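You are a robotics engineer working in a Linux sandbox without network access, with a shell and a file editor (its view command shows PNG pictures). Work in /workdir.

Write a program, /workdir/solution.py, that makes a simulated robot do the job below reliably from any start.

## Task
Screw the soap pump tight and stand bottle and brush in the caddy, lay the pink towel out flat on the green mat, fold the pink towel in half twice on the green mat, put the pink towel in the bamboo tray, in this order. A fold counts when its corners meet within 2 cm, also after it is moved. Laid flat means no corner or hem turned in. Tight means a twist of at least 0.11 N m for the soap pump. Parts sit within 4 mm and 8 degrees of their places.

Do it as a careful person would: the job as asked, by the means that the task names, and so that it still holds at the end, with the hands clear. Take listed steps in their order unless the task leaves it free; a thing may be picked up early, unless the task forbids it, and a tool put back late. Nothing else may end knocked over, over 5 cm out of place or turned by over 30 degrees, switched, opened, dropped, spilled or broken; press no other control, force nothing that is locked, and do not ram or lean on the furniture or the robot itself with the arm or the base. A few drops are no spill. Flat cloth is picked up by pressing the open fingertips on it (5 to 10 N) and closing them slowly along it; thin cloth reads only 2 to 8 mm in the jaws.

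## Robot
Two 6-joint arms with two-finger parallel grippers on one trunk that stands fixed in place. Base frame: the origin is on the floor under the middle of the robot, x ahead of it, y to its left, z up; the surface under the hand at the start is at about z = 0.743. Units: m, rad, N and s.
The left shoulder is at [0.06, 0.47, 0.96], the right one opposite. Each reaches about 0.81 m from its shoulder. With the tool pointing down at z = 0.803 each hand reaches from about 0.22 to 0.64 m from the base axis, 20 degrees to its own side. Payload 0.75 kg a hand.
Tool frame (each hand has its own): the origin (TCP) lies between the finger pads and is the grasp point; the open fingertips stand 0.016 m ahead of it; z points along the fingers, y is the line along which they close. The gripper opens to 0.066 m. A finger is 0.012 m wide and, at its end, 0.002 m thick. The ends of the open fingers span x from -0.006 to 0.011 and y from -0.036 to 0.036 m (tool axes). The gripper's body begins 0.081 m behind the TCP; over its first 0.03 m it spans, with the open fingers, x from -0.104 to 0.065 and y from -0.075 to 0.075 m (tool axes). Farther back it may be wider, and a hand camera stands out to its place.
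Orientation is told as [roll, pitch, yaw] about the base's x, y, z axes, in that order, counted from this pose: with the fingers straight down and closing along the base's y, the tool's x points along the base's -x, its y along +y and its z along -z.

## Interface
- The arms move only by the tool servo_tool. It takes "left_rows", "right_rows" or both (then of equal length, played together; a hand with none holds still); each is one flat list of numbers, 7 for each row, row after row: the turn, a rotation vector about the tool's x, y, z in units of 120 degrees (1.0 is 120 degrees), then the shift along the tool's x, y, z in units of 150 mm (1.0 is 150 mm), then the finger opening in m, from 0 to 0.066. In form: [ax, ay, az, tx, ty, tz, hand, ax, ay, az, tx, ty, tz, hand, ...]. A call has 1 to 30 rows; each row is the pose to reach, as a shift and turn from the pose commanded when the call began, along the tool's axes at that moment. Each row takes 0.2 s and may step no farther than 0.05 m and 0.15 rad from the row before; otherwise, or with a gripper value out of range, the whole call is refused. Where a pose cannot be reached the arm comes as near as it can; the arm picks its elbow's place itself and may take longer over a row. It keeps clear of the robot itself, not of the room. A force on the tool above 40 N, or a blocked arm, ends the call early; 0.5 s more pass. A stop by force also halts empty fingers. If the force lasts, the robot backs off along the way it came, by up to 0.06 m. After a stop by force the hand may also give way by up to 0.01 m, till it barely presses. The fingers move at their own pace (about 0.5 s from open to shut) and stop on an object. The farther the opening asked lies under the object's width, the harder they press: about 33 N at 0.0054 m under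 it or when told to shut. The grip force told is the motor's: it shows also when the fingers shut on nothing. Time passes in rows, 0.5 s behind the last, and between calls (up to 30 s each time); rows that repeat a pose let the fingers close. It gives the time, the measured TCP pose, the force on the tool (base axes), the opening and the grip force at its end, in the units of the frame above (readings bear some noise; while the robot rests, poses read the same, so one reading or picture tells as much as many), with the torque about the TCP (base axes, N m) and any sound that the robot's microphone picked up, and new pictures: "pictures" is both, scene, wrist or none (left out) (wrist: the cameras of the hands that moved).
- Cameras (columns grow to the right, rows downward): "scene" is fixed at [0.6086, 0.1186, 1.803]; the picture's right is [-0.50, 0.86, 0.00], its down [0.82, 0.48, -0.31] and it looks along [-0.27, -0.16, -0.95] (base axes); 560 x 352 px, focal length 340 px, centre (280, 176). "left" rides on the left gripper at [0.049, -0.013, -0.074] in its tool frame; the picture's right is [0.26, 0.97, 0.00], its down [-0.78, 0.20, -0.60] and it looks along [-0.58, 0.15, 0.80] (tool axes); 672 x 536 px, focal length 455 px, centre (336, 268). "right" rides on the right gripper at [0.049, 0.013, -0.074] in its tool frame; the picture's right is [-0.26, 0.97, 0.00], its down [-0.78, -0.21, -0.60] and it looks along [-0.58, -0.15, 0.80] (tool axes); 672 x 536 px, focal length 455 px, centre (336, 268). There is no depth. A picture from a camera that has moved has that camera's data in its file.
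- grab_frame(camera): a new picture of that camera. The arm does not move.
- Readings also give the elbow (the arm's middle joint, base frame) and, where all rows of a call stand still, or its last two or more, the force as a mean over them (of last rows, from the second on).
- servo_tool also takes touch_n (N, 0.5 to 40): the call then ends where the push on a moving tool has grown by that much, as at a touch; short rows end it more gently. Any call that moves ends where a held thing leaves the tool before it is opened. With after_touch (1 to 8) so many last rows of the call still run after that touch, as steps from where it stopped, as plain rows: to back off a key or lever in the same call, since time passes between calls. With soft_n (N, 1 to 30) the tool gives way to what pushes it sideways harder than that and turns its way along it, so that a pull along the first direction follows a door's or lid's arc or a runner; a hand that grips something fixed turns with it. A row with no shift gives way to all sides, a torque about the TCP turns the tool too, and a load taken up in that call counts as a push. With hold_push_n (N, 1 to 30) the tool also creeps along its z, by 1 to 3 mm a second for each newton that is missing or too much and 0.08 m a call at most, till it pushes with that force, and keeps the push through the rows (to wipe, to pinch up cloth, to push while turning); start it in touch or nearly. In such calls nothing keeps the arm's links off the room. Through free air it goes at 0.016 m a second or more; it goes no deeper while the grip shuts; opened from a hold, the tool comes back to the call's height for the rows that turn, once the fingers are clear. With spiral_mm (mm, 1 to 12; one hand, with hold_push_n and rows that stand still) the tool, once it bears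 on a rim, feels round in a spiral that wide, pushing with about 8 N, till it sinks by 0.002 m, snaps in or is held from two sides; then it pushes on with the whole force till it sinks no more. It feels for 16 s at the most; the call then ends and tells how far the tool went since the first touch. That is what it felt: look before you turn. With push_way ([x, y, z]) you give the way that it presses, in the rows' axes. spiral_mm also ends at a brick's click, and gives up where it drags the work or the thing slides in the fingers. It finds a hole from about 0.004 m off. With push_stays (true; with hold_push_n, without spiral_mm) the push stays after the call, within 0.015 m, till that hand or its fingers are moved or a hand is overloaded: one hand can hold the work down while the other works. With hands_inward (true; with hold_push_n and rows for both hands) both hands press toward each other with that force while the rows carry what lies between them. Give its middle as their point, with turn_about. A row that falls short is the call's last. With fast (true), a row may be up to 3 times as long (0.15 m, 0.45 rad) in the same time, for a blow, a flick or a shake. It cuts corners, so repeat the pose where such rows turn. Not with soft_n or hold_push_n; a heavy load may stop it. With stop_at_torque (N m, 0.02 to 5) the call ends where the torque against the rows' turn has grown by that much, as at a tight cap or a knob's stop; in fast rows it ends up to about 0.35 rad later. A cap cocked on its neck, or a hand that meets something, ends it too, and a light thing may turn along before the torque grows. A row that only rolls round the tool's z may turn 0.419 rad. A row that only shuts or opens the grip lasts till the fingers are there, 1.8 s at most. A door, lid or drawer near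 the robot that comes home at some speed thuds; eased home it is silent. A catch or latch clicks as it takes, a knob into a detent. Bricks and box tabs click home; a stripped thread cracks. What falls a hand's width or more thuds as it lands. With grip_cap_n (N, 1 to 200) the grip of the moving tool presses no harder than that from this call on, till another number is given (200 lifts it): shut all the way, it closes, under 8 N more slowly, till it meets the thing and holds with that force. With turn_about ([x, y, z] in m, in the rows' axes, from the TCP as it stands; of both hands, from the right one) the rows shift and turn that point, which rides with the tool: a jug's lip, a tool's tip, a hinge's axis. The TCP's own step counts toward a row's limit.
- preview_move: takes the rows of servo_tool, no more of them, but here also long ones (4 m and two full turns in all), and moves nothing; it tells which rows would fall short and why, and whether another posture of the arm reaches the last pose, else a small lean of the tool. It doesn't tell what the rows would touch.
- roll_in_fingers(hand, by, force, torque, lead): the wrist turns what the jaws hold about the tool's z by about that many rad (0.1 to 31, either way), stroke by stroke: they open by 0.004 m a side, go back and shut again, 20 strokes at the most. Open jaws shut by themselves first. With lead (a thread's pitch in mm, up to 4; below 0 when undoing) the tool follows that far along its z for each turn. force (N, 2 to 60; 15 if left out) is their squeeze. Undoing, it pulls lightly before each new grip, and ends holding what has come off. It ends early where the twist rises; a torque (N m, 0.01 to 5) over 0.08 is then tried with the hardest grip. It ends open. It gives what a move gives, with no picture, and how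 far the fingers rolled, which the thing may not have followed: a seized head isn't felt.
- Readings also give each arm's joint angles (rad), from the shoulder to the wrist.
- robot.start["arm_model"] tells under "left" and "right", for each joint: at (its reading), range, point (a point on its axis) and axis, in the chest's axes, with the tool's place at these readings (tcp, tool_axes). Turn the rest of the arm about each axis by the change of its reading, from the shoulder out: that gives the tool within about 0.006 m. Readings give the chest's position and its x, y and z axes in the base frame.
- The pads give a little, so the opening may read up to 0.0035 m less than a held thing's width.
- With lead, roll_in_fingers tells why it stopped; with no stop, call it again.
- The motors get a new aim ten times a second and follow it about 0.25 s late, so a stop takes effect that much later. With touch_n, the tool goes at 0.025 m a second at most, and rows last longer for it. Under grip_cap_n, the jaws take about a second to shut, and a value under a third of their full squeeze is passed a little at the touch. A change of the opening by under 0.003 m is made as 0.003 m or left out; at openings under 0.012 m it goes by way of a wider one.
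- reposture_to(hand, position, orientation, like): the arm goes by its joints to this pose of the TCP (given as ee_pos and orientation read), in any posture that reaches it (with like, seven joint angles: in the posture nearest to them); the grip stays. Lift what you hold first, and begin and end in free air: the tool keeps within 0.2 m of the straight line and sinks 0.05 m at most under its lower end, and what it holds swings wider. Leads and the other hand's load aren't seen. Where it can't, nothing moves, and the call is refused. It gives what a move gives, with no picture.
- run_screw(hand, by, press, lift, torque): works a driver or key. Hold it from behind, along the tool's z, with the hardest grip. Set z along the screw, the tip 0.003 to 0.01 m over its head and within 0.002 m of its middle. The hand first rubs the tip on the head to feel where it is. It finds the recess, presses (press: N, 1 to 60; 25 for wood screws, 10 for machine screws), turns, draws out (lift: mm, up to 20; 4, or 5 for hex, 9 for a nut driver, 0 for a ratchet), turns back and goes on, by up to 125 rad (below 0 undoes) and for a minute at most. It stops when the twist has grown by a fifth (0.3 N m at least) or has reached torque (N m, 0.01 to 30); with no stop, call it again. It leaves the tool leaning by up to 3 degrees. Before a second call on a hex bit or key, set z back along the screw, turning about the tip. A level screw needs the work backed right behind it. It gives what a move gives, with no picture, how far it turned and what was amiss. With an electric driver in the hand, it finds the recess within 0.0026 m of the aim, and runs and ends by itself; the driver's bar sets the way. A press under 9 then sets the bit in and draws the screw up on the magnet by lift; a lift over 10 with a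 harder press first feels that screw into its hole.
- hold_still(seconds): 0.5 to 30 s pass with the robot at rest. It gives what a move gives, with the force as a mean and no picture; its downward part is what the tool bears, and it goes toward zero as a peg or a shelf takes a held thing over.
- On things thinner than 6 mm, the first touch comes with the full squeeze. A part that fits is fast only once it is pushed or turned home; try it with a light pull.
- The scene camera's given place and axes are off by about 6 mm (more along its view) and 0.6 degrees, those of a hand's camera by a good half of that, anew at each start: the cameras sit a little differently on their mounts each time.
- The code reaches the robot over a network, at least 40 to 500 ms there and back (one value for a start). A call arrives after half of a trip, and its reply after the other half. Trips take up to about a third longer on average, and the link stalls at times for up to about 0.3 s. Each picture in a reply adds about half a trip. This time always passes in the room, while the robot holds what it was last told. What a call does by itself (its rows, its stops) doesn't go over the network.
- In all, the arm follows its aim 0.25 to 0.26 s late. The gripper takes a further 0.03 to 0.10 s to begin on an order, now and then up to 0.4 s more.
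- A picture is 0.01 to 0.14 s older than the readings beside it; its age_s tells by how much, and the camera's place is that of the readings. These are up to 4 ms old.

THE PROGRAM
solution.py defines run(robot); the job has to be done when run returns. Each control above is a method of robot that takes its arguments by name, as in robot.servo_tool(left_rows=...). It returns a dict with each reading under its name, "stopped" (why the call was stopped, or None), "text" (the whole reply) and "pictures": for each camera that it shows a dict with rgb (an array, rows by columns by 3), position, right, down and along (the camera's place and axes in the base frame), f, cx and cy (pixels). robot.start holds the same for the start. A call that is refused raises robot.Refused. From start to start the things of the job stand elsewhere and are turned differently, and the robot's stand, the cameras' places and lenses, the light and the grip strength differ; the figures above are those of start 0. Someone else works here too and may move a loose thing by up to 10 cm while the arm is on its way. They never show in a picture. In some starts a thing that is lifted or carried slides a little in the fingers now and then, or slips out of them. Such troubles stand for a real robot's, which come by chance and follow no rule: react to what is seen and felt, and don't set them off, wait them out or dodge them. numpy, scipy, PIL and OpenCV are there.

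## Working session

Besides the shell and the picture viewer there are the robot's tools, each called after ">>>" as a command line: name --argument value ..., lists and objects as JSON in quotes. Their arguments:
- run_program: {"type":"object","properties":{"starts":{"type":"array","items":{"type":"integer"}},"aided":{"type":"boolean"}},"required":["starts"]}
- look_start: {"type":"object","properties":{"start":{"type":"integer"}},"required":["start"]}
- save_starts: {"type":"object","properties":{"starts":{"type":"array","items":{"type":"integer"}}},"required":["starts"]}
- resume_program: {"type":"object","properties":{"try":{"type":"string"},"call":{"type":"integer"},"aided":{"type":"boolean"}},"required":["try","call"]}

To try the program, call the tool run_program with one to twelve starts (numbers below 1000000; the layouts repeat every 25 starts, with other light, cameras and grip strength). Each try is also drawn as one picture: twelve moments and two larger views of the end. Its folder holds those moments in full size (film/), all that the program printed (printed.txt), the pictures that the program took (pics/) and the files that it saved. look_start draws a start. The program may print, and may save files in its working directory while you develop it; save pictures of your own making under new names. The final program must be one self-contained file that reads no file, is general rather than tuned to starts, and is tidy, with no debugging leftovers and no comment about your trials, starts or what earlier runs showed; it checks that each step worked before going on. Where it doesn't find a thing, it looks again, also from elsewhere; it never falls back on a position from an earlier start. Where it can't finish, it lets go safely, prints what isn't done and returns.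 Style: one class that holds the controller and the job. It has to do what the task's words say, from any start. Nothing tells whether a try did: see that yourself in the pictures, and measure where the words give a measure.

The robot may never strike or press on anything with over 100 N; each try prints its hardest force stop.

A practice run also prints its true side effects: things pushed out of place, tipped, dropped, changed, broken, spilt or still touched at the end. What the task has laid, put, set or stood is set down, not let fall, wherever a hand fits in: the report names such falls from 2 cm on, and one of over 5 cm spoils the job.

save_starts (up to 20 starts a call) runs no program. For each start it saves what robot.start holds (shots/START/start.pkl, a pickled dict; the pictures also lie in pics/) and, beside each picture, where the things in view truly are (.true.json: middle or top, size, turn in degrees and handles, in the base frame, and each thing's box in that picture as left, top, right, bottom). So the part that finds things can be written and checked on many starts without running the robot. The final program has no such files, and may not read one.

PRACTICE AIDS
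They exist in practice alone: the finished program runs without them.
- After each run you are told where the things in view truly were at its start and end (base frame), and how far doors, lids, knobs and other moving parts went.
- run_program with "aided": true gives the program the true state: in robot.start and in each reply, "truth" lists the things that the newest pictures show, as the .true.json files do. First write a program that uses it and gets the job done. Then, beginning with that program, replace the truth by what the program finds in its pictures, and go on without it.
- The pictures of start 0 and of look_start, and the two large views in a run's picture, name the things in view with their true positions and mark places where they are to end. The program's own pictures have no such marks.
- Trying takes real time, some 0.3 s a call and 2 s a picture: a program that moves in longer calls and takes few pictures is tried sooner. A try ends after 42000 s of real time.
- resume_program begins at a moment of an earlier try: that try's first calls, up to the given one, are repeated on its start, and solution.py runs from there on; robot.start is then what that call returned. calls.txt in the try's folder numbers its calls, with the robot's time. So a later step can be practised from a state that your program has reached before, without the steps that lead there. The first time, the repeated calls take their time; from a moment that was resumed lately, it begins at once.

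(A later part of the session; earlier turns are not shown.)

```bash
cd /workdir; cat dev/src/j_motion.py
```

```text
class Job:
    """The controller of both arms, and the steps of the job."""

    def __init__(self, robot):
        self.robot = robot
        self.reading = robot.start
        self.arm = {hand: self.describe_arm(hand) for hand in HANDS}
        self.white = {}
        self.scene_error = np.zeros(6)
        self.mat = None
        self.things = {}
        self.held = None
        self.cargo = None
        self.retrying = False
        self.laid_by = -1
        self.steps_done = 0

    def describe_arm(self, hand):
        start, side = self.robot.start, SIDE[hand]
        links = arm_links(start["arm_model"][hand], np.array(start["chest position"]))
        joints = np.delete(start[hand + "_joint angles"], 2)
        right, along = unit(np.array([0.2558 * side, 0.9667, 0])), unit(np.array([-0.577, 0.1526 * side, 0.8024]))
        picture = start["pictures"][hand]
        camera = SimpleNamespace(position=np.array([0.0485, -0.013 * side, -0.074]),
                                 axes=np.c_[right, np.cross(along, right), along], f=picture["f"],
                                 centre=np.array([picture["cx"], picture["cy"]]) - 0.5)
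        return SimpleNamespace(links=links, camera=camera, offset=np.zeros(6), goal=joints, command=joints,
                               way=np.zeros(6), bias=np.zeros((2, 6)), sure=False, refused=[],
                               opening=start[hand + "_grip_width"])

    # ------------------------------------------------------------ where the arms are

    def read_joints(self, hand):
        """Joint angles as the motors tell them, refined by the more finely resolved pose reading."""
        rough = np.delete(self.reading[hand + "_joint angles"], 2)
        axes = Rotation.from_euler("xyz", self.reading[hand + "_orientation"]).as_matrix() @ DOWNWARD
        fine = inverse(self.arm[hand].links, np.array(self.reading[hand + "_ee_pos"]), axes, rough, -0.1)
        return fine if fine is not None and np.abs(fine - rough).max() < 0.006 else rough

    def joints(self, hand):
        return self.read_joints(hand) + self.arm[hand].offset

    def pose(self, hand):
        return forward(self.arm[hand].links, self.joints(hand))

    def goal(self, hand):
        return forward(self.arm[hand].links, self.arm[hand].goal)

    def width(self, hand):
        return self.reading[hand + "_grip_width"]

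    def solve(self, hand, position, axes, near=None, margin=0.11):
        arm = self.arm[hand]
        return inverse(arm.links, position, axes, arm.goal if near is None else near, margin)

    def posture(self, hand, position, axes):
        """The joint angles for a pose with the wrist bent the usual way."""
        joints = self.solve(hand, position, axes, PARK_POSTURE)
        if joints is None:
            raise RuntimeError(f"the {hand} hand cannot reach {np.round(position, 3)}")
        return joints

    def outward(self, hand, point):
        return heading(point - self.arm[hand].links.shoulder)

    def within_reach(self, hand, position, axes):
        links = self.arm[hand].links
        slack = links.upper + links.fore - norm(position - links.hand * axes[:, 2] - links.shoulder)
        return slack > 0.015 and self.solve(hand, position, axes) is not None

    # ------------------------------------------------------------ moving

    def line(self, hand, position, axes=None, step=0.035, start=None):
        """Joint angles along a straight line to a pose."""
        joints = self.arm[hand].goal if start is None else start
        origin, first = forward(self.arm[hand].links, joints)
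        swing = np.zeros(3) if axes is None else turn_of(axes @ first.T)
        count = 1 + int(max(norm(position - origin) / step, norm(swing) / (3.5 * step)))
        path = []
        for share in np.arange(1, count + 1) / count:
            joints = self.solve(hand, origin + share * (position - origin), turn(share * swing) @ first, joints, 0.06)
            if joints is None:
                raise RuntimeError(f"the {hand} hand cannot reach {np.round(position, 3)}")
            path.append(joints)
        return path

    def arc(self, hand, joints, step=0.04, start=None):
        """Joint angles along a straight line in joint space."""
        first = self.arm[hand].goal if start is None else start
        poses = [forward(self.arm[hand].links, first + share * (joints - first)) for share in np.linspace(0, 1, 9)]
        pace = max(max(norm(b[0] - a[0]) / step, norm(turn_of(b[1] @ a[1].T)) / (3.4 * step))
                   for a, b in zip(poses, poses[1:]))
        count = 1 + int(max(8 * pace, np.abs(joints - first).max() / 0.25))
        return list(first + np.arange(1, count + 1)[:, None] / count * (joints - first))

    def commands(self, hand, path):
        """The joint commands that make the sagging, sticking joints follow a path."""
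        arm = self.arm[hand]
        previous, way, result = self.joints(hand), arm.way, []
        for joints in path:
            way = np.clip(way + (joints - previous) / 0.004, -1, 1)
            sag, band = sag_and_friction(arm.links, joints)
            bias = arm.bias[0] * (1 - way) / 2 + arm.bias[1] * (1 + way) / 2
            result.append(np.clip(joints - arm.offset - sag + way * band - bias,
                                  arm.links.limits[:, 0] + 0.01, arm.links.limits[:, 1] - 0.01))
            previous = joints
        arm.way = way
        return result

    def follow(self, paths, openings=None, free=True, **options):
        """Plays joint paths of one or both hands together. Returns why the robot stopped, if it did."""
        count = max(len(path) for path in paths.values())
        tracks = {}
        for hand, path in paths.items():
            arm = self.arm[hand]
            path = list(path) + [path[-1]] * (count - len(path))
            wanted = np.broadcast_to((openings or {}).get(hand, arm.opening), count)
            tracks[hand] = np.c_[[arm.command] + self.commands(hand, path), np.r_[wanted[0], wanted]]
            arm.goal, arm.opening = path[-1], float(wanted[-1])
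        stopped = self.play(tracks, **options)
        for hand in paths:
            arm = self.arm[hand]
            if stopped == "out of reach":
                arm.refused.append(self.goal(hand))
            if stopped:
                arm.goal = self.joints(hand)
            elif free:
                error = np.clip(self.joints(hand) - arm.goal, -0.03, 0.03) * (np.abs(arm.way) == 1)
                arm.bias = np.clip(arm.bias + error * np.where([arm.way < 0, arm.way > 0], 1.0, 0.4), -0.05, 0.05)
        return stopped

    def play(self, tracks, turn_limit=0.145, **options):
        """Sends tracks of joint commands and openings, split into steps and calls that the robot accepts."""
        pieces = 1
        for hand, track in tracks.items():
            poses = [forward(self.arm[hand].links, row[:6]) for row in track]
            pieces = np.maximum(pieces, [1 + int(max(norm(b[0] - a[0]) / 0.048, norm(turn_of(b[1] @ a[1].T)) / turn_limit))
                                         for a, b in zip(poses, poses[1:])])
        times = np.concatenate([k + np.arange(1, n + 1) / n for k, n in enumerate(pieces)])
        for first in range(0, len(times), 30):
            sent, rows = {}, {}
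            for hand, track in tracks.items():
                arm = self.arm[hand]
                sent[hand] = np.array([np.interp(times[first:first + 30], np.arange(len(track)), column)
                                       for column in track.T]).T
                origin, frame = forward(arm.links, arm.command)
                rows[hand + "_rows"] = []
                for row in sent[hand]:
                    position, axes = forward(arm.links, row[:6])
                    rows[hand + "_rows"] += np.r_[turn_of(frame.T @ axes) / np.radians(120),
                                                  (position - origin) @ frame / 0.15, np.clip(row[6], 0, OPEN)].tolist()
            self.reading = self.robot.servo_tool(**rows, **options)
            stopped = self.reading["stopped"] or ("out of reach" if "out of reach" in self.reading["text"] else None)
            for hand in tracks:
                self.track_command(hand, sent[hand][:, :6], stopped)
            if stopped and "force" in stopped:
                print(f"A hand met something and was stopped after {self.reading['time_s']:.0f} s.")
            if stopped:
                return stopped
        return None

    def track_command(self, hand, sent, stopped):
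        """Works out what the arm is now commanded to, also where a call ended early."""
        arm = self.arm[hand]
        if not stopped:
            arm.command = sent[-1]
            return
        joints = self.read_joints(hand)
        neutral = joints - sag_and_friction(arm.links, joints)[0]
        track = np.vstack([arm.command, sent])
        dense = np.vstack([np.linspace(a, b, 20) for a, b in zip(track, track[1:])])
        arm.command = dense[np.argmin(norm((dense - neutral) * [1, 1, 1, 0.3, 0.3, 0.3]))]
        arm.way, arm.bias, arm.sure = np.zeros(6), arm.bias - arm.bias.mean(0), False

    def resync(self, hand):
        """In free air, makes the arm's command exactly what the controller takes it to be."""
        arm = self.arm[hand]
        position, axes = forward(arm.links, arm.command)
        try:
            self.reading = self.robot.reposture_to(
                hand=hand, position=position.tolist(), like=np.insert(arm.command, 2, 0).tolist(),
                orientation=Rotation.from_matrix(axes @ DOWNWARD).as_euler("xyz").tolist())
        except self.robot.Refused:
            return
        arm.bias, arm.sure = arm.bias - arm.bias.mean(0), True

    def move(self, hand, position, axes=None, opening=None, step=0.035, **options):
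        return self.follow({hand: self.line(hand, position, axes, step)},
                           None if opening is None else {hand: opening}, **options)

    def swing(self, hand, position, axes, opening=None):
        """Goes to a pose through free air by the shortest way of the joints."""
        joints = self.posture(hand, position, axes)
        for _ in range(2):
            stopped = self.follow({hand: self.arc(hand, joints)}, None if opening is None else {hand: opening})
            if self.arm[hand].sure:
                break
            self.resync(hand)
        return stopped

    def travel(self, hand, position, axes, opening=None):
        """Goes to a pose over the top of whatever stands on the table."""
        here, frame = self.goal(hand)
        if norm((position - here)[:2]) < 0.03 and norm(turn_of(axes @ frame.T)) < 0.3 and self.arm[hand].sure:
            return self.move(hand, position, axes, opening)
        if here[2] < SAFE_Z - 0.01:
            self.move(hand, self.pulled_in(hand, at_height(here, SAFE_Z), frame), step=0.045)
        self.swing(hand, self.pulled_in(hand, at_height(position, max(position[2], SAFE_Z)), axes), axes, opening)
        if position[2] < SAFE_Z:
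            self.move(hand, position)

    def pulled_in(self, hand, position, axes):
        """A position, brought nearer to the shoulder if it is out of reach."""
        for pull in np.arange(0, 0.15, 0.005):
            nearer = position - pull * level(self.outward(hand, position))
            if self.within_reach(hand, nearer, axes):
                return nearer
        return position

    def settle(self, hand, sideways=0.001, upright=0.003, tries=6):
        """Nudges the command until the tool really stands at its goal."""
        for _ in range(tries):
            error = self.pose(hand)[0] - self.goal(hand)[0]
            if norm(error[:2]) < sideways and abs(error[2]) < upright:
                return
            self.follow({hand: [self.arm[hand].goal]})

    def set_fingers(self, hand, opening, rows=3, **options):
        """Moves the fingers and leaves the arm's command as it is."""
        arm = self.arm[hand]
        arm.opening = opening
        self.play({hand: np.tile(np.r_[arm.command, opening], (rows + 1, 1))}, **options)
        return self.width(hand)

    def roll(self, hand, angle, pace=0.38, **options):
        """Turns only the last joint, clockwise as the hand sees it. Returns the angle turned, and any stop."""
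        arm = self.arm[hand]
        sense, before = arm.links.sense[5], self.read_joints(hand)[5]
        track = np.tile(np.r_[arm.command, arm.opening], (2 + int(abs(angle) / pace), 1))
        track[:, 5] += np.linspace(0, angle * sense, len(track))
        stopped = self.play({hand: track}, 0.41, **options)
        arm.goal = np.r_[arm.goal[:5], self.joints(hand)[5]]
        return (self.read_joints(hand)[5] - before) * sense, stopped

    def roll_room(self, hand):
        """How far the last joint can still be turned back (negative) and on."""
        arm = self.arm[hand]
        return np.sort((arm.links.limits[5] + [0.12, -0.12] - arm.command[5]) * arm.links.sense[5])

    def park(self, *hands):
        for _ in range(2):
            if not self.follow({hand: self.arc(hand, PARK_POSTURE) for hand in hands}):
                return
            for hand in hands:
                self.resync(hand)

    # ------------------------------------------------------------ cameras

    def hand_view(self, hand, joints):
        camera = self.arm[hand].camera
        position, axes = forward(self.arm[hand].links, joints)
        return SimpleNamespace(position=position + axes @ camera.position, axes=axes @ camera.axes,
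                               f=camera.f, centre=camera.centre, name=hand)

    def look(self, name):
        """A new picture with its camera's corrected place."""
        reply = self.robot.grab_frame(camera=name)
        self.reading = {**self.reading, **reply}
        picture = reply["pictures"][name]
        if name == "scene":
            view = SimpleNamespace(position=np.array(picture["position"]), f=picture["f"], name=name,
                                   axes=np.c_[picture["right"], picture["down"], picture["along"]],
                                   centre=np.array([picture["cx"], picture["cy"]]) - 0.5)
            view = shifted(view, self.scene_error)
        else:
            view = self.hand_view(name, self.joints(name))
            view.joints, view.opening, view.mount = self.read_joints(name), self.width(name), self.arm[name].camera
        view.rgb, view.white = picture["rgb"], self.white.get(name)
        return view

    def calibrate(self):
        """Finds the mat, the cameras' true places and the joints' zero errors from the mat's edges."""
        for hand in HANDS:
            self.resync(hand)
        self.follow({hand: self.line(hand, at_height(self.goal(hand)[0], 1.05)) for hand in HANDS},
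                    dict.fromkeys(HANDS, OPEN))
        views = {hand: [] for hand in HANDS}
        for posture in SURVEY_POSTURES:
            self.follow({hand: self.arc(hand, posture) + [posture] for hand in HANDS})
            for hand in HANDS:
                views[hand].append(self.look(hand))
        self.park(*HANDS)
        views["scene"] = [self.look("scene")]
        for name, own in views.items():
            white = table_colour(own)
            for view in own:
                view.border, view.table = mat_border(view.rgb, white, 3 if name == "scene" else 5)
            table = np.vstack([view.table for view in own])
            if len(table) < 30:
                raise RuntimeError(f"the {name} camera does not see the green mat")
            self.white[name] = np.median(table, 0)
        for hand in HANDS:
            mean = np.mean([view.rgb[..., 1] for view in views[hand]], 0, dtype=np.float32)
            self.arm[hand].camera = fit_mount(self.arm[hand].camera, cv2.GaussianBlur(mean, (0, 0), 1))
        self.fit_arms(views, views["scene"][0])

    def fit_arms(self, views, scene):
        flat = on_plane(scene, scene.border, MAT_Z)[:, :2]
        middle, size, angle = cv2.minAreaRect(flat.astype(np.float32))
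        first = np.r_[middle, wrap(np.radians(angle) + (size[0] > size[1]) * np.pi / 2, np.pi)]
        cameras = {hand: self.arm[hand].camera for hand in HANDS}
        spread = np.r_[[0.05] * 3, [0.008] * 3, [0.01] * 3,
                       ([0.02, 0.008, 0.008, 0.03, 0.03, 0.04] + [0.0003] * 3 + [0.002] * 3) * 2]

        def misfit(x):
            mat = first + x[:3]
            parts = [x / spread * 3, border_misfit(shifted(scene, x[3:9]), scene.border, mat)]
            for hand, own in zip(HANDS, x[9:].reshape(2, 12)):
                self.arm[hand].camera = shifted(cameras[hand], own[6:])
                parts += [border_misfit(self.hand_view(hand, view.joints + own[:6]), view.border[::2], mat)
                          for view in views[hand]]
            return np.concatenate(parts)

        def robust(x, scale):
            values = misfit(x)
            seen = values[len(x):]
            return np.r_[values[:len(x)], np.sign(seen) * scale * np.sqrt(np.log1p((seen / scale) ** 2))]

        x = np.zeros(len(spread))
        for scale in (20, 5, 1.5):
            x = least_squares(robust, x, args=(scale,), x_scale=spread, max_nfev=12).x
        if np.median(np.abs(misfit(x))) > 1.5:
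            raise RuntimeError("the cameras do not agree on where the mat is")
        self.mat, self.scene_error = first + x[:3], x[3:9]
        for hand, own in zip(HANDS, x[9:].reshape(2, 12)):
            self.arm[hand].offset = own[:6]
            self.arm[hand].goal = self.arm[hand].goal + own[:6]
```

```bash
cd /workdir; cat dev/src/m_things.py
```

```text
    # ------------------------------------------------------------ finding the small things

    def drawn(self, view, *shapes):
        """The part of a picture that these things cover, with a margin."""
        parts = [placed(self.things[shape.name], part) for shape in shapes if shape.name in self.things
                 for part in shape.parts + shape.bulk]
        return cv2.dilate(silhouette(view, parts).view(np.uint8), np.ones((7, 7), np.uint8)) > 0

    def notice(self, view, shape, track=False):
        """Notes where a thing rests, if a picture shows it. Tracking, its last pose is tried first."""
        last, pose, quality = self.things.get(shape.name), None, 0
        hidden = self.drawn(view, *[CADDY] * (shape is PUMP))
        if track:
            pose, quality = fit_outline(view, shape, last, CLOSE_BY, hidden)
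            pose = at_height(pose[0], last[0][2]), pose[1]
        if quality < (0.4 if track and not stands(last) and shape is not PUMP else 0.75):
            pose = find(view, shape, self.mat, hidden, self.retrying)
            if pose is not None and shape in (PUMP, DISPENSER) and stands(pose) and view.name != "scene":
                pose = pose[0], facing_nozzle(view, pose[0] + (shape is DISPENSER) * SCREWED)
        if pose is not None:
            self.things[shape.name] = pose
        self.seen(shape, pose, quality)
        return pose is not None

    def middle(self, shape):
        return placed(self.things[shape.name], shape.middle)

    def locate(self, shape):
        """Looks for a thing where it was last, then with the scene camera, then all over the table."""
        def close_look(spot):
            distance = norm((spot - self.arm["left"].links.shoulder)[:2])
            return self.notice(self.watch("left", spot, 0.3, np.clip(2 * distance - 0.45, 0, 0.4)), shape, shape is FILLED)

        if shape.name in self.things and close_look(self.middle(shape)):
            return
        self.park("left")
        if self.notice(self.look("scene"), shape) and close_look(self.middle(shape)):
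            return
        for x, y in ((0.3, 0.4), (0.47, 0.4), (0.64, 0.4), (0.64, 0.22), (0.47, 0.22), (0.3, 0.22), (0.3, 0.03), (0.47, 0.03)):
            if close_look(np.array([x, y, TABLE_Z + 0.03])) and close_look(self.middle(shape)):
                return
        raise RuntimeError(f"the {shape.name} was not found")

    # ------------------------------------------------------------ taking, carrying and setting down

    def columns(self, but):
        """Upright cylinders (x, y, top, radius) that hold the small things, except one."""
        return np.array([[*placed(pose, np.array(middle)) + radius * UP, radius] for name, pose in self.things.items()
                         if SHAPES[name] is not but for middle, radius in SHAPES[name].columns]).reshape(-1, 4)

    def has_room(self, position, axes, opening, shape, margin, hand="left"):
        """Whether a hand can come to a pose from above without touching anything but a thing."""
        if (not all(self.within_reach(hand, position + rise * UP, axes) for rise in (0, 0.035))
                or abs(self.solve(hand, position, axes)[4]) < 0.15
                or any(alike((position, axes), pose, 0.08, 0.2) for pose in self.arm[hand].refused)):
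            return False
        points, columns = placed((position, axes), gripper_points(opening)), self.columns(shape)
        beside = norm(points[:, None, :2] - columns[:, :2]) - columns[:, 3]
        platform = np.maximum(points[:, 0] - PLATFORM_X, points[:, 2] - PLATFORM_Z)
        own_base = norm((points - self.arm[hand].links.shoulder)[:, :2]) - BASE_RADIUS
        return (np.all(np.maximum(beside, 2 * (points[:, 2:] - columns[:, 2])) > margin)
                and platform.min() > 0.012 + margin / 2 and own_base.min() > margin
                and points[:, 2].min() > ground_height(self.mat, position) + 0.001)

    def upright_grips(self, shape, feet, grip, opening):
        """Tool poses with one common lean that hold a round thing standing at each of several places."""
        for margin in (0.014, 0.007, 0.0):
            for lean in np.radians(sorted(range(-32, 53, 4), key=lambda lean: abs(lean - 1))):
                poses = []
                for foot in feet:
                    frames = (tool_axes(self.outward("left", foot) + spin, lean)
                              for spin in np.radians(sorted(range(-135, 136, 15), key=abs)))
                    options = ((foot + grip[0] * UP - axes @ [PAD_X, 0, grip[1]], axes) for axes in frames)
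                    poses.append(next((pose for pose in options if self.has_room(*pose, opening, shape, margin)), None))
                if all(poses):
                    return poses
        raise RuntimeError(f"there is no room to hold the {shape.name}")

    def collar_grip(self, shape, pose, height):
        """A tool pose over the pump's collar, with the nozzle between the fingers."""
        out = self.outward("left", pose[0])
        for _, axes in leanings(out + wrap(heading(pose[1][:, 0]) - out, np.pi), out, 30):
            if stands(pose) and self.has_room(pose[0] + height * UP, axes, 0.055, shape, 0.002):
                return pose[0] + height * UP, axes
        raise RuntimeError(f"there is no room to hold the {shape.name}")

    def waist_grip(self, shape, pose):
        """A tool pose that holds a lying thing across its waist."""
        waist, along = placed(pose, shape.waist[0] * UP), heading(pose[1][:, 2])
        options = sorted(((cost + 1.5 * abs(off), axes)
                          for off in ((0, -15, 15, -30, 30, -75, 75) if shape is PUMP else (0, -12, 12))
                          for cost, axes in leanings(along + np.radians(off), self.outward("left", waist), 45)),
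                         key=lambda option: option[0])
        for margin in (0.008, 0.0):
            for _, axes in options:
                for rise in np.arange(0, 0.26 * shape.waist[1], 0.003):
                    position = waist + rise * UP - axes @ [PAD_X, 0, 0.007]
                    if not stands(pose) and self.has_room(position, axes, shape.waist[1] + 0.017, shape, margin):
                        return position, axes
        raise RuntimeError(f"there is no room to hold the {shape.name}")

    def take(self, shape, plan, opening, force, hover):
        """Grips a thing with the left hand as a plan for its pose says, following it if it is moved meanwhile."""
        for _ in range(5):
            first = self.things[shape.name]
            spot, frame = plan(first)
            self.travel("left", self.pulled_in("left", spot - hover * frame[:, 2] + 0.012 * frame[:, 0], frame), frame, opening)
            for _ in range(2):
                if not self.notice(self.look("left"), shape, track=True):
                    self.locate(shape)
                    break
                if not alike(first, self.things[shape.name], 0.007, 0.25):
                    break
                swing = about_z(heading((self.things[shape.name][1] @ first[1].T)[:, 0]))
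                position, axes = self.middle(shape) + swing @ (spot - placed(first, shape.middle)), swing @ frame
                self.move("left", position - 0.8 * hover * axes[:, 2], axes)
            else:
                return self.close_on(shape, position, axes, force)
        raise RuntimeError(f"the {shape.name} could not be approached")

    def close_on(self, shape, position, axes, force):
        """The last stretch of a grip, corrected by a look between the fingers."""
        expected = self.things[shape.name]
        stopped = self.move("left", position, axes, step=0.012)
        pose, quality = fit_outline(self.look("left"), shape, expected, CLOSE_BY, reach=0.005)
        self.seen(shape, pose, quality)
        if stopped or (quality < 0.4 and stands(expected)):
            raise RuntimeError(f"the {shape.name} is not between the fingers")
        if quality < 0.4:
            pose = expected
        shift = placed(pose, shape.middle) - placed(expected, shape.middle)
        self.move("left", position + np.clip(shift, [-0.01, -0.01, 0], 0.01))
        self.settle("left", 0.0012, 0.002, 4)
        origin, frame = in_frame(self.pose("left"), pose)
        width = self.set_fingers("left", 0.0, 7, grip_cap_n=force)
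        self.say("grip", shape.name, mm(width), mm(origin))
        if abs(width - (shape.width if stands(pose) else shape.waist[1])) > 0.005:
            raise RuntimeError(f"the {shape.name} could not be gripped")
        self.held = origin - np.array([0, origin[1] - frame[1, 2] * (origin @ frame[:, 2]), 0]), frame
        self.cargo, self.things[shape.name] = shape, pose

    def foot(self):
        return placed(self.pose("left"), self.held[0])

    def check_hold(self):
        shape = self.cargo
        self.things[shape.name] = compose(self.pose("left"), self.held)
        if self.width("left") < shape.width - 0.008:
            self.cargo = None
            raise RuntimeError(f"the {shape.name} slipped from the fingers")

    def turned_like(self, axes):
        """The left tool's axes, turned about the vertical to face the way these do."""
        first = self.goal("left")[1]
        return about_z(heading((axes @ first.T)[:, 0])) @ first

    def carry(self, position, axes):
        """Carries the held thing to above a tool pose, by the way on which it can stay lowest."""
        shape, (start, first) = self.cargo, self.goal("left")
        columns, swing = self.columns(shape), heading((axes @ first.T)[:, 0])
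        spin = self.spin("left") + swing - wrap(self.outward("left", position) - self.outward("left", start))
        swing += wrap(spin) - spin
        body = placed(compose((start, first), self.held), np.vstack(shape.parts + shape.bulk))
        under, radius = start[2] - body[:, 2].min(), norm((body - self.foot())[:, :2]).max()
        shares = np.linspace(0, 1, 2 + int(max(norm(position - start) / 0.022, abs(swing) / 0.12)))
        frames = [about_z(share * swing) @ first for share in shares]
        aside = np.cross(unit(at_height(position - start, 0)), UP)
        options = []
        for bow in np.linspace(-0.16, 0.16, 9):
            points = start + shares[:, None] * (position - start) + bow * np.sin(np.pi * shares)[:, None] * aside
            feet = points + [frame @ self.held[0] for frame in frames]
            near = norm(feet[:, None, :2] - columns[:, :2]) < columns[:, 3] + radius + 0.02
            floor = np.where(near, columns[:, 2], MAT_Z).max(1, initial=MAT_Z) + 0.015 + under
            floor[-1] = max(floor[-1], position[2])
            points[:, 2] = (floor - 0.02 * np.maximum(np.abs(np.subtract.outer(*[np.arange(len(floor))] * 2)) - 1, 0)).max(1)
            fine = all(self.has_room(point, frame, shape.width, shape, 0.004) for point, frame in zip(points[1:-1], frames[1:-1]))
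            options.append((points[:, 2].mean() + 0.05 * abs(bow) + (not fine), points))
        cost, points = min(options, key=lambda option: option[0])
        if cost > 1.5:
            points = options[4][1]
            points[:, 2] = np.maximum(points[:, 2], columns[:, 2].max() + 0.015 + under)
        path = []
        for point, frame in zip(points, frames):
            path += self.line("left", self.pulled_in("left", point, frame), frame, 0.033, path[-1] if path else None)
        stopped = self.follow({"left": path})
        self.check_hold()
        if stopped:
            raise RuntimeError(f"the way of the {shape.name} was blocked")

    def put_down(self, foot, axes=None):
        """Carries the held thing's foot to a spot of the mat and sets it down there."""
        here, first = self.goal("left")
        if axes is None:
            swing = self.outward("left", foot) - self.outward("left", here) - self.spin("left")
            frames = [about_z(swing + extra) @ first for extra in np.radians(sorted(range(-135, 136, 15), key=abs))]
            axes = next((frame for frame in frames
                         if self.has_room(foot - frame @ self.held[0], frame, OPEN, self.cargo, 0.005)), frames[0])
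        self.carry(foot - axes @ self.held[0], axes)
        self.set_down(foot - axes @ self.held[0])

    def set_down(self, position):
        """Lowers what the left hand holds until it rests, and lets go."""
        shape = self.cargo
        self.move("left", position + 0.008 * UP, step=0.01)
        self.settle("left", 0.003, 0.002, 2)
        self.check_hold()
        self.move("left", position - 0.001 * UP, step=0.003, free=False)
        self.things[shape.name] = compose((position, self.goal("left")[1]), self.held)
        self.let_go()

    def let_go(self):
        """Opens the left hand and draws it back from what stands between its fingers."""
        self.cargo = None
        self.set_fingers("left", min(OPEN, max(self.arm["left"].opening, self.width("left") + 0.022)), 4)
        here, axes = self.goal("left")
        if here[2] < SAFE_Z:
            self.move("left", self.pulled_in("left", here - 0.07 * axes[:, 2], axes), step=0.02)

    def recover(self):
        """After a step has failed: sets down what is held, and gets both hands clear."""
        if self.cargo:
            upright = stands(self.things[self.cargo.name])
            self.resync("left")
            with suppress(RuntimeError):
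                self.put_down(standing_spot(self.cargo) if upright else LYING_SPOT + lying_height(self.cargo) * UP)
        self.let_go()
        if self.goal("right")[0][2] < SAFE_Z:
            self.release_bottle()

    # ------------------------------------------------------------ fitting one thing into another

    def sight(self, base, mouth):
        """Measures the held thing and another in one picture. Returns the offset from its foot to a spot of the other."""
        shape, view = self.cargo, self.look("left")
        self.check_hold()
        pose, quality = fit_outline(view, shape, self.things[shape.name], IN_HAND, reach=0.005)
        self.seen(shape, pose, quality, self.things[shape.name])
        if quality > 0.6:
            self.things[shape.name], self.held = pose, in_frame(self.pose("left"), pose)
        hidden = self.drawn(view, *(other for other in SHAPES.values() if other not in (base, CADDY)))
        origin, axes = self.things[base.name]
        origin = at_height(origin, max(origin[2], ground_height(self.mat, origin) - 0.0007))
        pose, quality = fit_outline(view, base, (origin, axes), CLOSE_BY * [1, 1, 0.5, 1, 1, 0.3], hidden)
        self.seen(base, pose, quality, self.things[base.name])
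        if quality > 0.3:
            self.things[base.name] = pose
        elif base is FILLED:
            quality = fit_outline(view, DISPENSER, self.in_hole(DISPENSER, base), CLOSE_BY / 2, self.drawn(view, shape), 0.004)[1] / 2
        return placed(self.things[base.name], mouth) - self.foot(), quality

    def press_down(self, distance):
        """Lowers the left hand in short steps straight over its spot, until it has gone so far or bears on something."""
        spot = self.goal("left")[0]
        aim = spot.copy()
        for height in np.arange(0.004, distance + 0.008, 0.004):
            aim[2] = spot[2] - height
            stopped = self.move("left", aim, step=0.0021, free=False)
            drift = self.pose("left")[0] - at_height(spot, aim[2])
            if stopped or drift[2] > 0.006:
                return
            aim -= np.clip(0.5 * drift, -0.0008, 0.0008)

    def seat(self, base, mouth, axes, depth, play, aside=0.0):
        """Brings the held thing's foot over an opening of another thing and lowers it in by a depth."""
        def aim(offset):
            frame = self.goal("left")[1]
            frame = turn(turn_between((frame @ self.held[1])[:, 2], UP)) @ frame
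            return placed(self.things[base.name], mouth) + offset - frame @ self.held[0], frame

        axes = self.turned_like(axes)
        self.carry(placed(self.things[base.name], mouth) + 0.025 * UP + aside * axes[:, 0] - axes @ self.held[0], axes)
        self.set_fingers("left", 0.0, 4)
        if self.sight(base, mouth)[1] < 0.3:
            raise RuntimeError(f"the {base.name} is not where it was")
        for nudge in ([0, 0, 0], [0, 0, 0], [1, 0, 0], [-1, 0, 0], [0, 1, 0], [0, -1, 0]):
            self.move("left", *aim(0.014 * UP), step=0.02)
            self.sight(base, mouth)
            self.move("left", *aim(0.005 * UP + play * axes @ nudge), step=0.005)
            self.settle("left", 0.0006, 0.003, 6)
            self.say("settled", mm(self.pose("left")[0] - self.goal("left")[0])); self.truth_line(self.cargo, base)
            self.press_down(depth + 0.005)
            sunk = self.sight(base, mouth)[0]
            self.say("sunk", mm(sunk)); self.truth_line(self.cargo, base)
            if sunk[2] > 0.3 * depth:
                return
        raise RuntimeError(f"the {self.cargo.name} does not go into its place")

    # ------------------------------------------------------------ the pump, the bottle and the brush

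    def fetch_bottle(self):
        """Stands the bottle on the mat, where both hands reach it."""
        def grips(pose):
            return self.upright_grips(BOTTLE, [pose[0], BOTTLE_SPOT], (0.06, 0.0), OPEN)

        self.take(BOTTLE, lambda pose: grips(pose)[0], OPEN, 25, 0.085)
        self.put_down(BOTTLE_SPOT)

    def lay_outward(self, shape):
        """Moves a lying thing to the mat, with its top pointing away from the left shoulder as far as the wrist can turn it."""
        self.take(shape, lambda pose: self.waist_grip(shape, pose), shape.waist[1] + 0.017, 15 if shape is PUMP else 25, 0.07)
        facing = heading(-self.unleaned("left")[:, 0])
        spin = np.clip(wrap(facing - heading(self.things[shape.name][1][:, 2])), -2.5, 2.5)
        axes = about_z(self.outward("left", LYING_SPOT) + spin - facing) @ self.goal("left")[1]
        foot = LYING_SPOT - shape.waist[0] * axes @ self.held[1][:, 2]
        self.put_down(at_height(foot, MAT_Z + lying_height(shape)), axes)

    def stand_up(self, shape):
        """Takes a lying thing with the hand leaning back, and swings it upright."""
        pose, spot = self.things[shape.name], standing_spot(shape)
        axes = tool_axes(heading(pose[1][:, 2]), np.radians(-38))
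        position = placed(pose, shape.waist[0] * UP) - axes @ [PAD_X, 0, 0.008]
        self.travel("left", position - 1.3 * shape.waist[1] * axes[:, 2], axes, min(shape.waist[1] + 0.019, OPEN))
        self.close_on(shape, position, axes, 10 if shape is PUMP else 25)
        frame = tool_axes(self.outward("left", spot), np.radians(50))
        body = placed(self.held, np.vstack(shape.parts + shape.bulk))
        end = at_height(spot - frame @ self.held[0], MAT_Z - (body @ frame.T)[:, 2].min())
        path = self.line("left", position + 0.03 * UP)
        self.follow({"left": path + self.line("left", end + 0.025 * UP, frame, start=path[-1])})
        self.set_down(end)

    def set_upright(self, shape):
        """Finds a thing, and stands it on the mat if it lies."""
        for _ in range(5):
            self.locate(shape)
            pose = self.things[shape.name]
            if stands(pose):
                return
            aside = wrap(heading(pose[1][:, 2]) - self.outward("left", LYING_SPOT))
            if abs(aside) < 0.3 and norm((placed(pose, shape.waist[0] * UP) - LYING_SPOT)[:2]) < 0.025:
                self.stand_up(shape)
            else:
                self.lay_outward(shape)
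        raise RuntimeError(f"the {shape.name} does not come to stand")

    def hold_bottle(self, shape):
        """The right hand grips the bottle from the side. It looks for it, unless the left hand holds it by its pump."""
        pose = self.things[shape.name]
        axes = tool_axes(self.outward("right", pose[0]) + 0.35, np.radians(85))
        grip = 0.066 * UP - axes @ [PAD_X, 0, 0.004]
        self.travel("right", pose[0] + grip - 0.08 * axes[:, 2] + 0.005 * UP, axes, OPEN)
        for back in (0.04, 0.0):
            if shape is BOTTLE:
                pose, quality = fit_outline(self.look("right"), shape, pose, CLOSE_BY * [1, 1, 1.5, 3, 3, 1], reach=0.012)
                self.seen(shape, pose, quality, self.things[shape.name])
                if quality < 0.35:
                    raise RuntimeError("the soap bottle is not where it was")
            self.move("right", pose[0] + grip - back * axes[:, 2], step=0.012)
        self.settle("right", tries=3)
        if abs(self.set_fingers("right", 0.0, 7, grip_cap_n=25) - BOTTLE.width) > 0.005:
            raise RuntimeError("the soap bottle could not be held")

    def release_bottle(self):
        self.set_fingers("right", OPEN)
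        here, axes = self.goal("right")
        self.move("right", here - 0.08 * axes[:, 2], step=0.02)
        self.move("right", at_height(self.goal("right")[0], SAFE_Z))
        self.park("right")

    def put_on_pump(self):
        """Brings the bottle and the pump to the mat, and seats the pump on the bottle's neck."""
        self.set_upright(BOTTLE)
        if norm((self.things[BOTTLE.name][0] - BOTTLE_SPOT)[:2]) > 0.02:
            self.fetch_bottle()
        self.set_upright(PUMP)
        self.take(PUMP, lambda pose: self.collar_grip(PUMP, pose, COLLAR_GRIP), 0.055, 30, 0.065)
        self.hold_bottle(BOTTLE)
        yaw = self.outward("left", BOTTLE_SPOT) + 0.5
        self.seat(BOTTLE, NECK - 0.0019 * level(yaw) @ self.things[BOTTLE.name][1], tool_axes(yaw), 0.0065, 0.0012)
        del self.things[PUMP.name]
        self.things[DISPENSER.name] = self.things.pop(BOTTLE.name)

    def take_dispenser(self):
        self.take(DISPENSER, lambda pose: self.collar_grip(DISPENSER, pose, SCREWED[2] + COLLAR_GRIP), 0.055, 30, 0.06)

    def regrip_collar(self, collar, back):
        """Opens the left hand, turns it back by an angle, and takes the collar anew with the fingers upright."""
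        self.set_fingers("left", OPEN)
        self.move("left", collar, self.unleaned("left"))
        self.roll("left", -back)
        if not self.arm["left"].sure:
            self.resync("left")
        self.move("left", collar, self.unleaned("left"))
        self.settle("left", 0.0012, 0.002, 3)
        if abs(self.set_fingers("left", 0.0, 6, grip_cap_n=30) - PUMP.width) > 0.005:
            raise RuntimeError("the soap pump could not be gripped")
        self.move("left", collar - 0.003 * UP, free=False)

    def twist(self):
        """The torque with which the pump's collar resists being turned on."""
        if not -0.005 < self.width("left") - PUMP.width < 0.002:
            raise RuntimeError("the fingers are not on the soap pump's collar")
        axes = forward(self.arm["left"].links, self.read_joints("left"))[1]
        self.say("twist %.2f" % (-axes[:, 2] @ self.reading["left_ft_torque"]), mm(self.pose("left")[0]), mm(self.width("left")), "room %.2f" % self.roll_room("left")[1], (self.reading["stopped"] or "")[:70]); self.truth_line(PUMP, BOTTLE)
        return -axes[:, 2] @ self.reading["left_ft_torque"]

    def tighten(self, collar):
        """Screws the seated pump tight: in long strokes while it runs freely, then in small steps until it resists.

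        The hand goes back by half turns, which keep the nozzle between its fingers."""
        if norm(self.goal("left")[1][:2, 2]) > 0.05:
            self.regrip_collar(collar, 0.0)
        free_steps, last = 0, 0.0
        for _ in range(50):
            if self.roll_room("left")[1] < 0.15 + 0.5 * (free_steps > 0):
                self.regrip_collar(collar, np.pi)
                free_steps = min(free_steps, 0)
            if free_steps > 0:
                stopped = self.roll("left", self.roll_room("left")[1] - 0.6, 0.2, stop_at_torque=0.12)[1]
                free_steps = -3 if stopped else 0
            else:
                self.roll("left", 0.15)
            twist = self.twist()
            if min(twist, last) > TIGHT or (twist > 2 * TIGHT and last > TIGHT / 2):
                return
            free_steps, last = free_steps + (twist < TIGHT / 2), twist
        raise RuntimeError("the soap pump does not get tight")

    def screw_on_pump(self):
        if DISPENSER.name in self.things:
            self.set_upright(DISPENSER)
            self.take_dispenser()
            self.cargo = None
            self.hold_bottle(DISPENSER)
            rim = self.foot() + SCREWED + 0.004 * UP
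        else:
            self.put_on_pump()
            self.cargo = None
            rim = self.foot() - 0.002 * UP
        self.state("on")
        self.tighten(rim + COLLAR_GRIP * UP)
        self.let_go()
        self.release_bottle()

    def in_hole(self, shape, caddy):
        return placed(self.things[caddy.name], HOLES[shape.name] - 0.026 * UP), np.eye(3)

    def stand_in_caddy(self, shape, caddy):
        def grips(pose):
            return self.upright_grips(shape, [pose[0], self.in_hole(shape, caddy)[0] + 0.002 * UP], (0.055, 0.006), 0.05)

        self.locate(caddy)
        self.set_upright(shape)
        if shape is BRUSH:
            self.take(shape, lambda pose: grips(pose)[0], 0.05, 25, 0.06)
            axes = grips(self.things[shape.name])[1][1]
        else:
            self.take_dispenser()
            out = self.outward("left", self.in_hole(shape, caddy)[0])
            axes = tool_axes(out + wrap(heading(self.things[caddy.name][1][:, 1]) - out, np.pi))
        self.seat(caddy, HOLES[shape.name], axes, 0.026, 0.003, 0.03)
        self.let_go()
        place = self.in_hole(shape, caddy)
        pose, quality = fit_outline(self.look("left"), shape, place, CLOSE_BY)
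        self.seen(shape, pose, quality, place)
        if quality < 0.5 or norm(pose[0] - place[0]) > 0.012:
            raise RuntimeError(f"the {shape.name} does not stand in the caddy")

    def fill_caddy(self):
        scene = self.look("scene")
        for shape in (CADDY, BOTTLE, BRUSH, PUMP):
            self.notice(scene, shape)
        self.persist(self.recover, self.screw_on_pump)
        self.steps_done = 1
        self.state("tight")
        self.persist(self.recover, self.stand_in_caddy, DISPENSER, CADDY)
        self.steps_done = 2
        del self.things[DISPENSER.name]
        self.things[FILLED.name] = self.things.pop(CADDY.name)
        self.persist(self.recover, self.stand_in_caddy, BRUSH, FILLED)
        self.rise("left")
```

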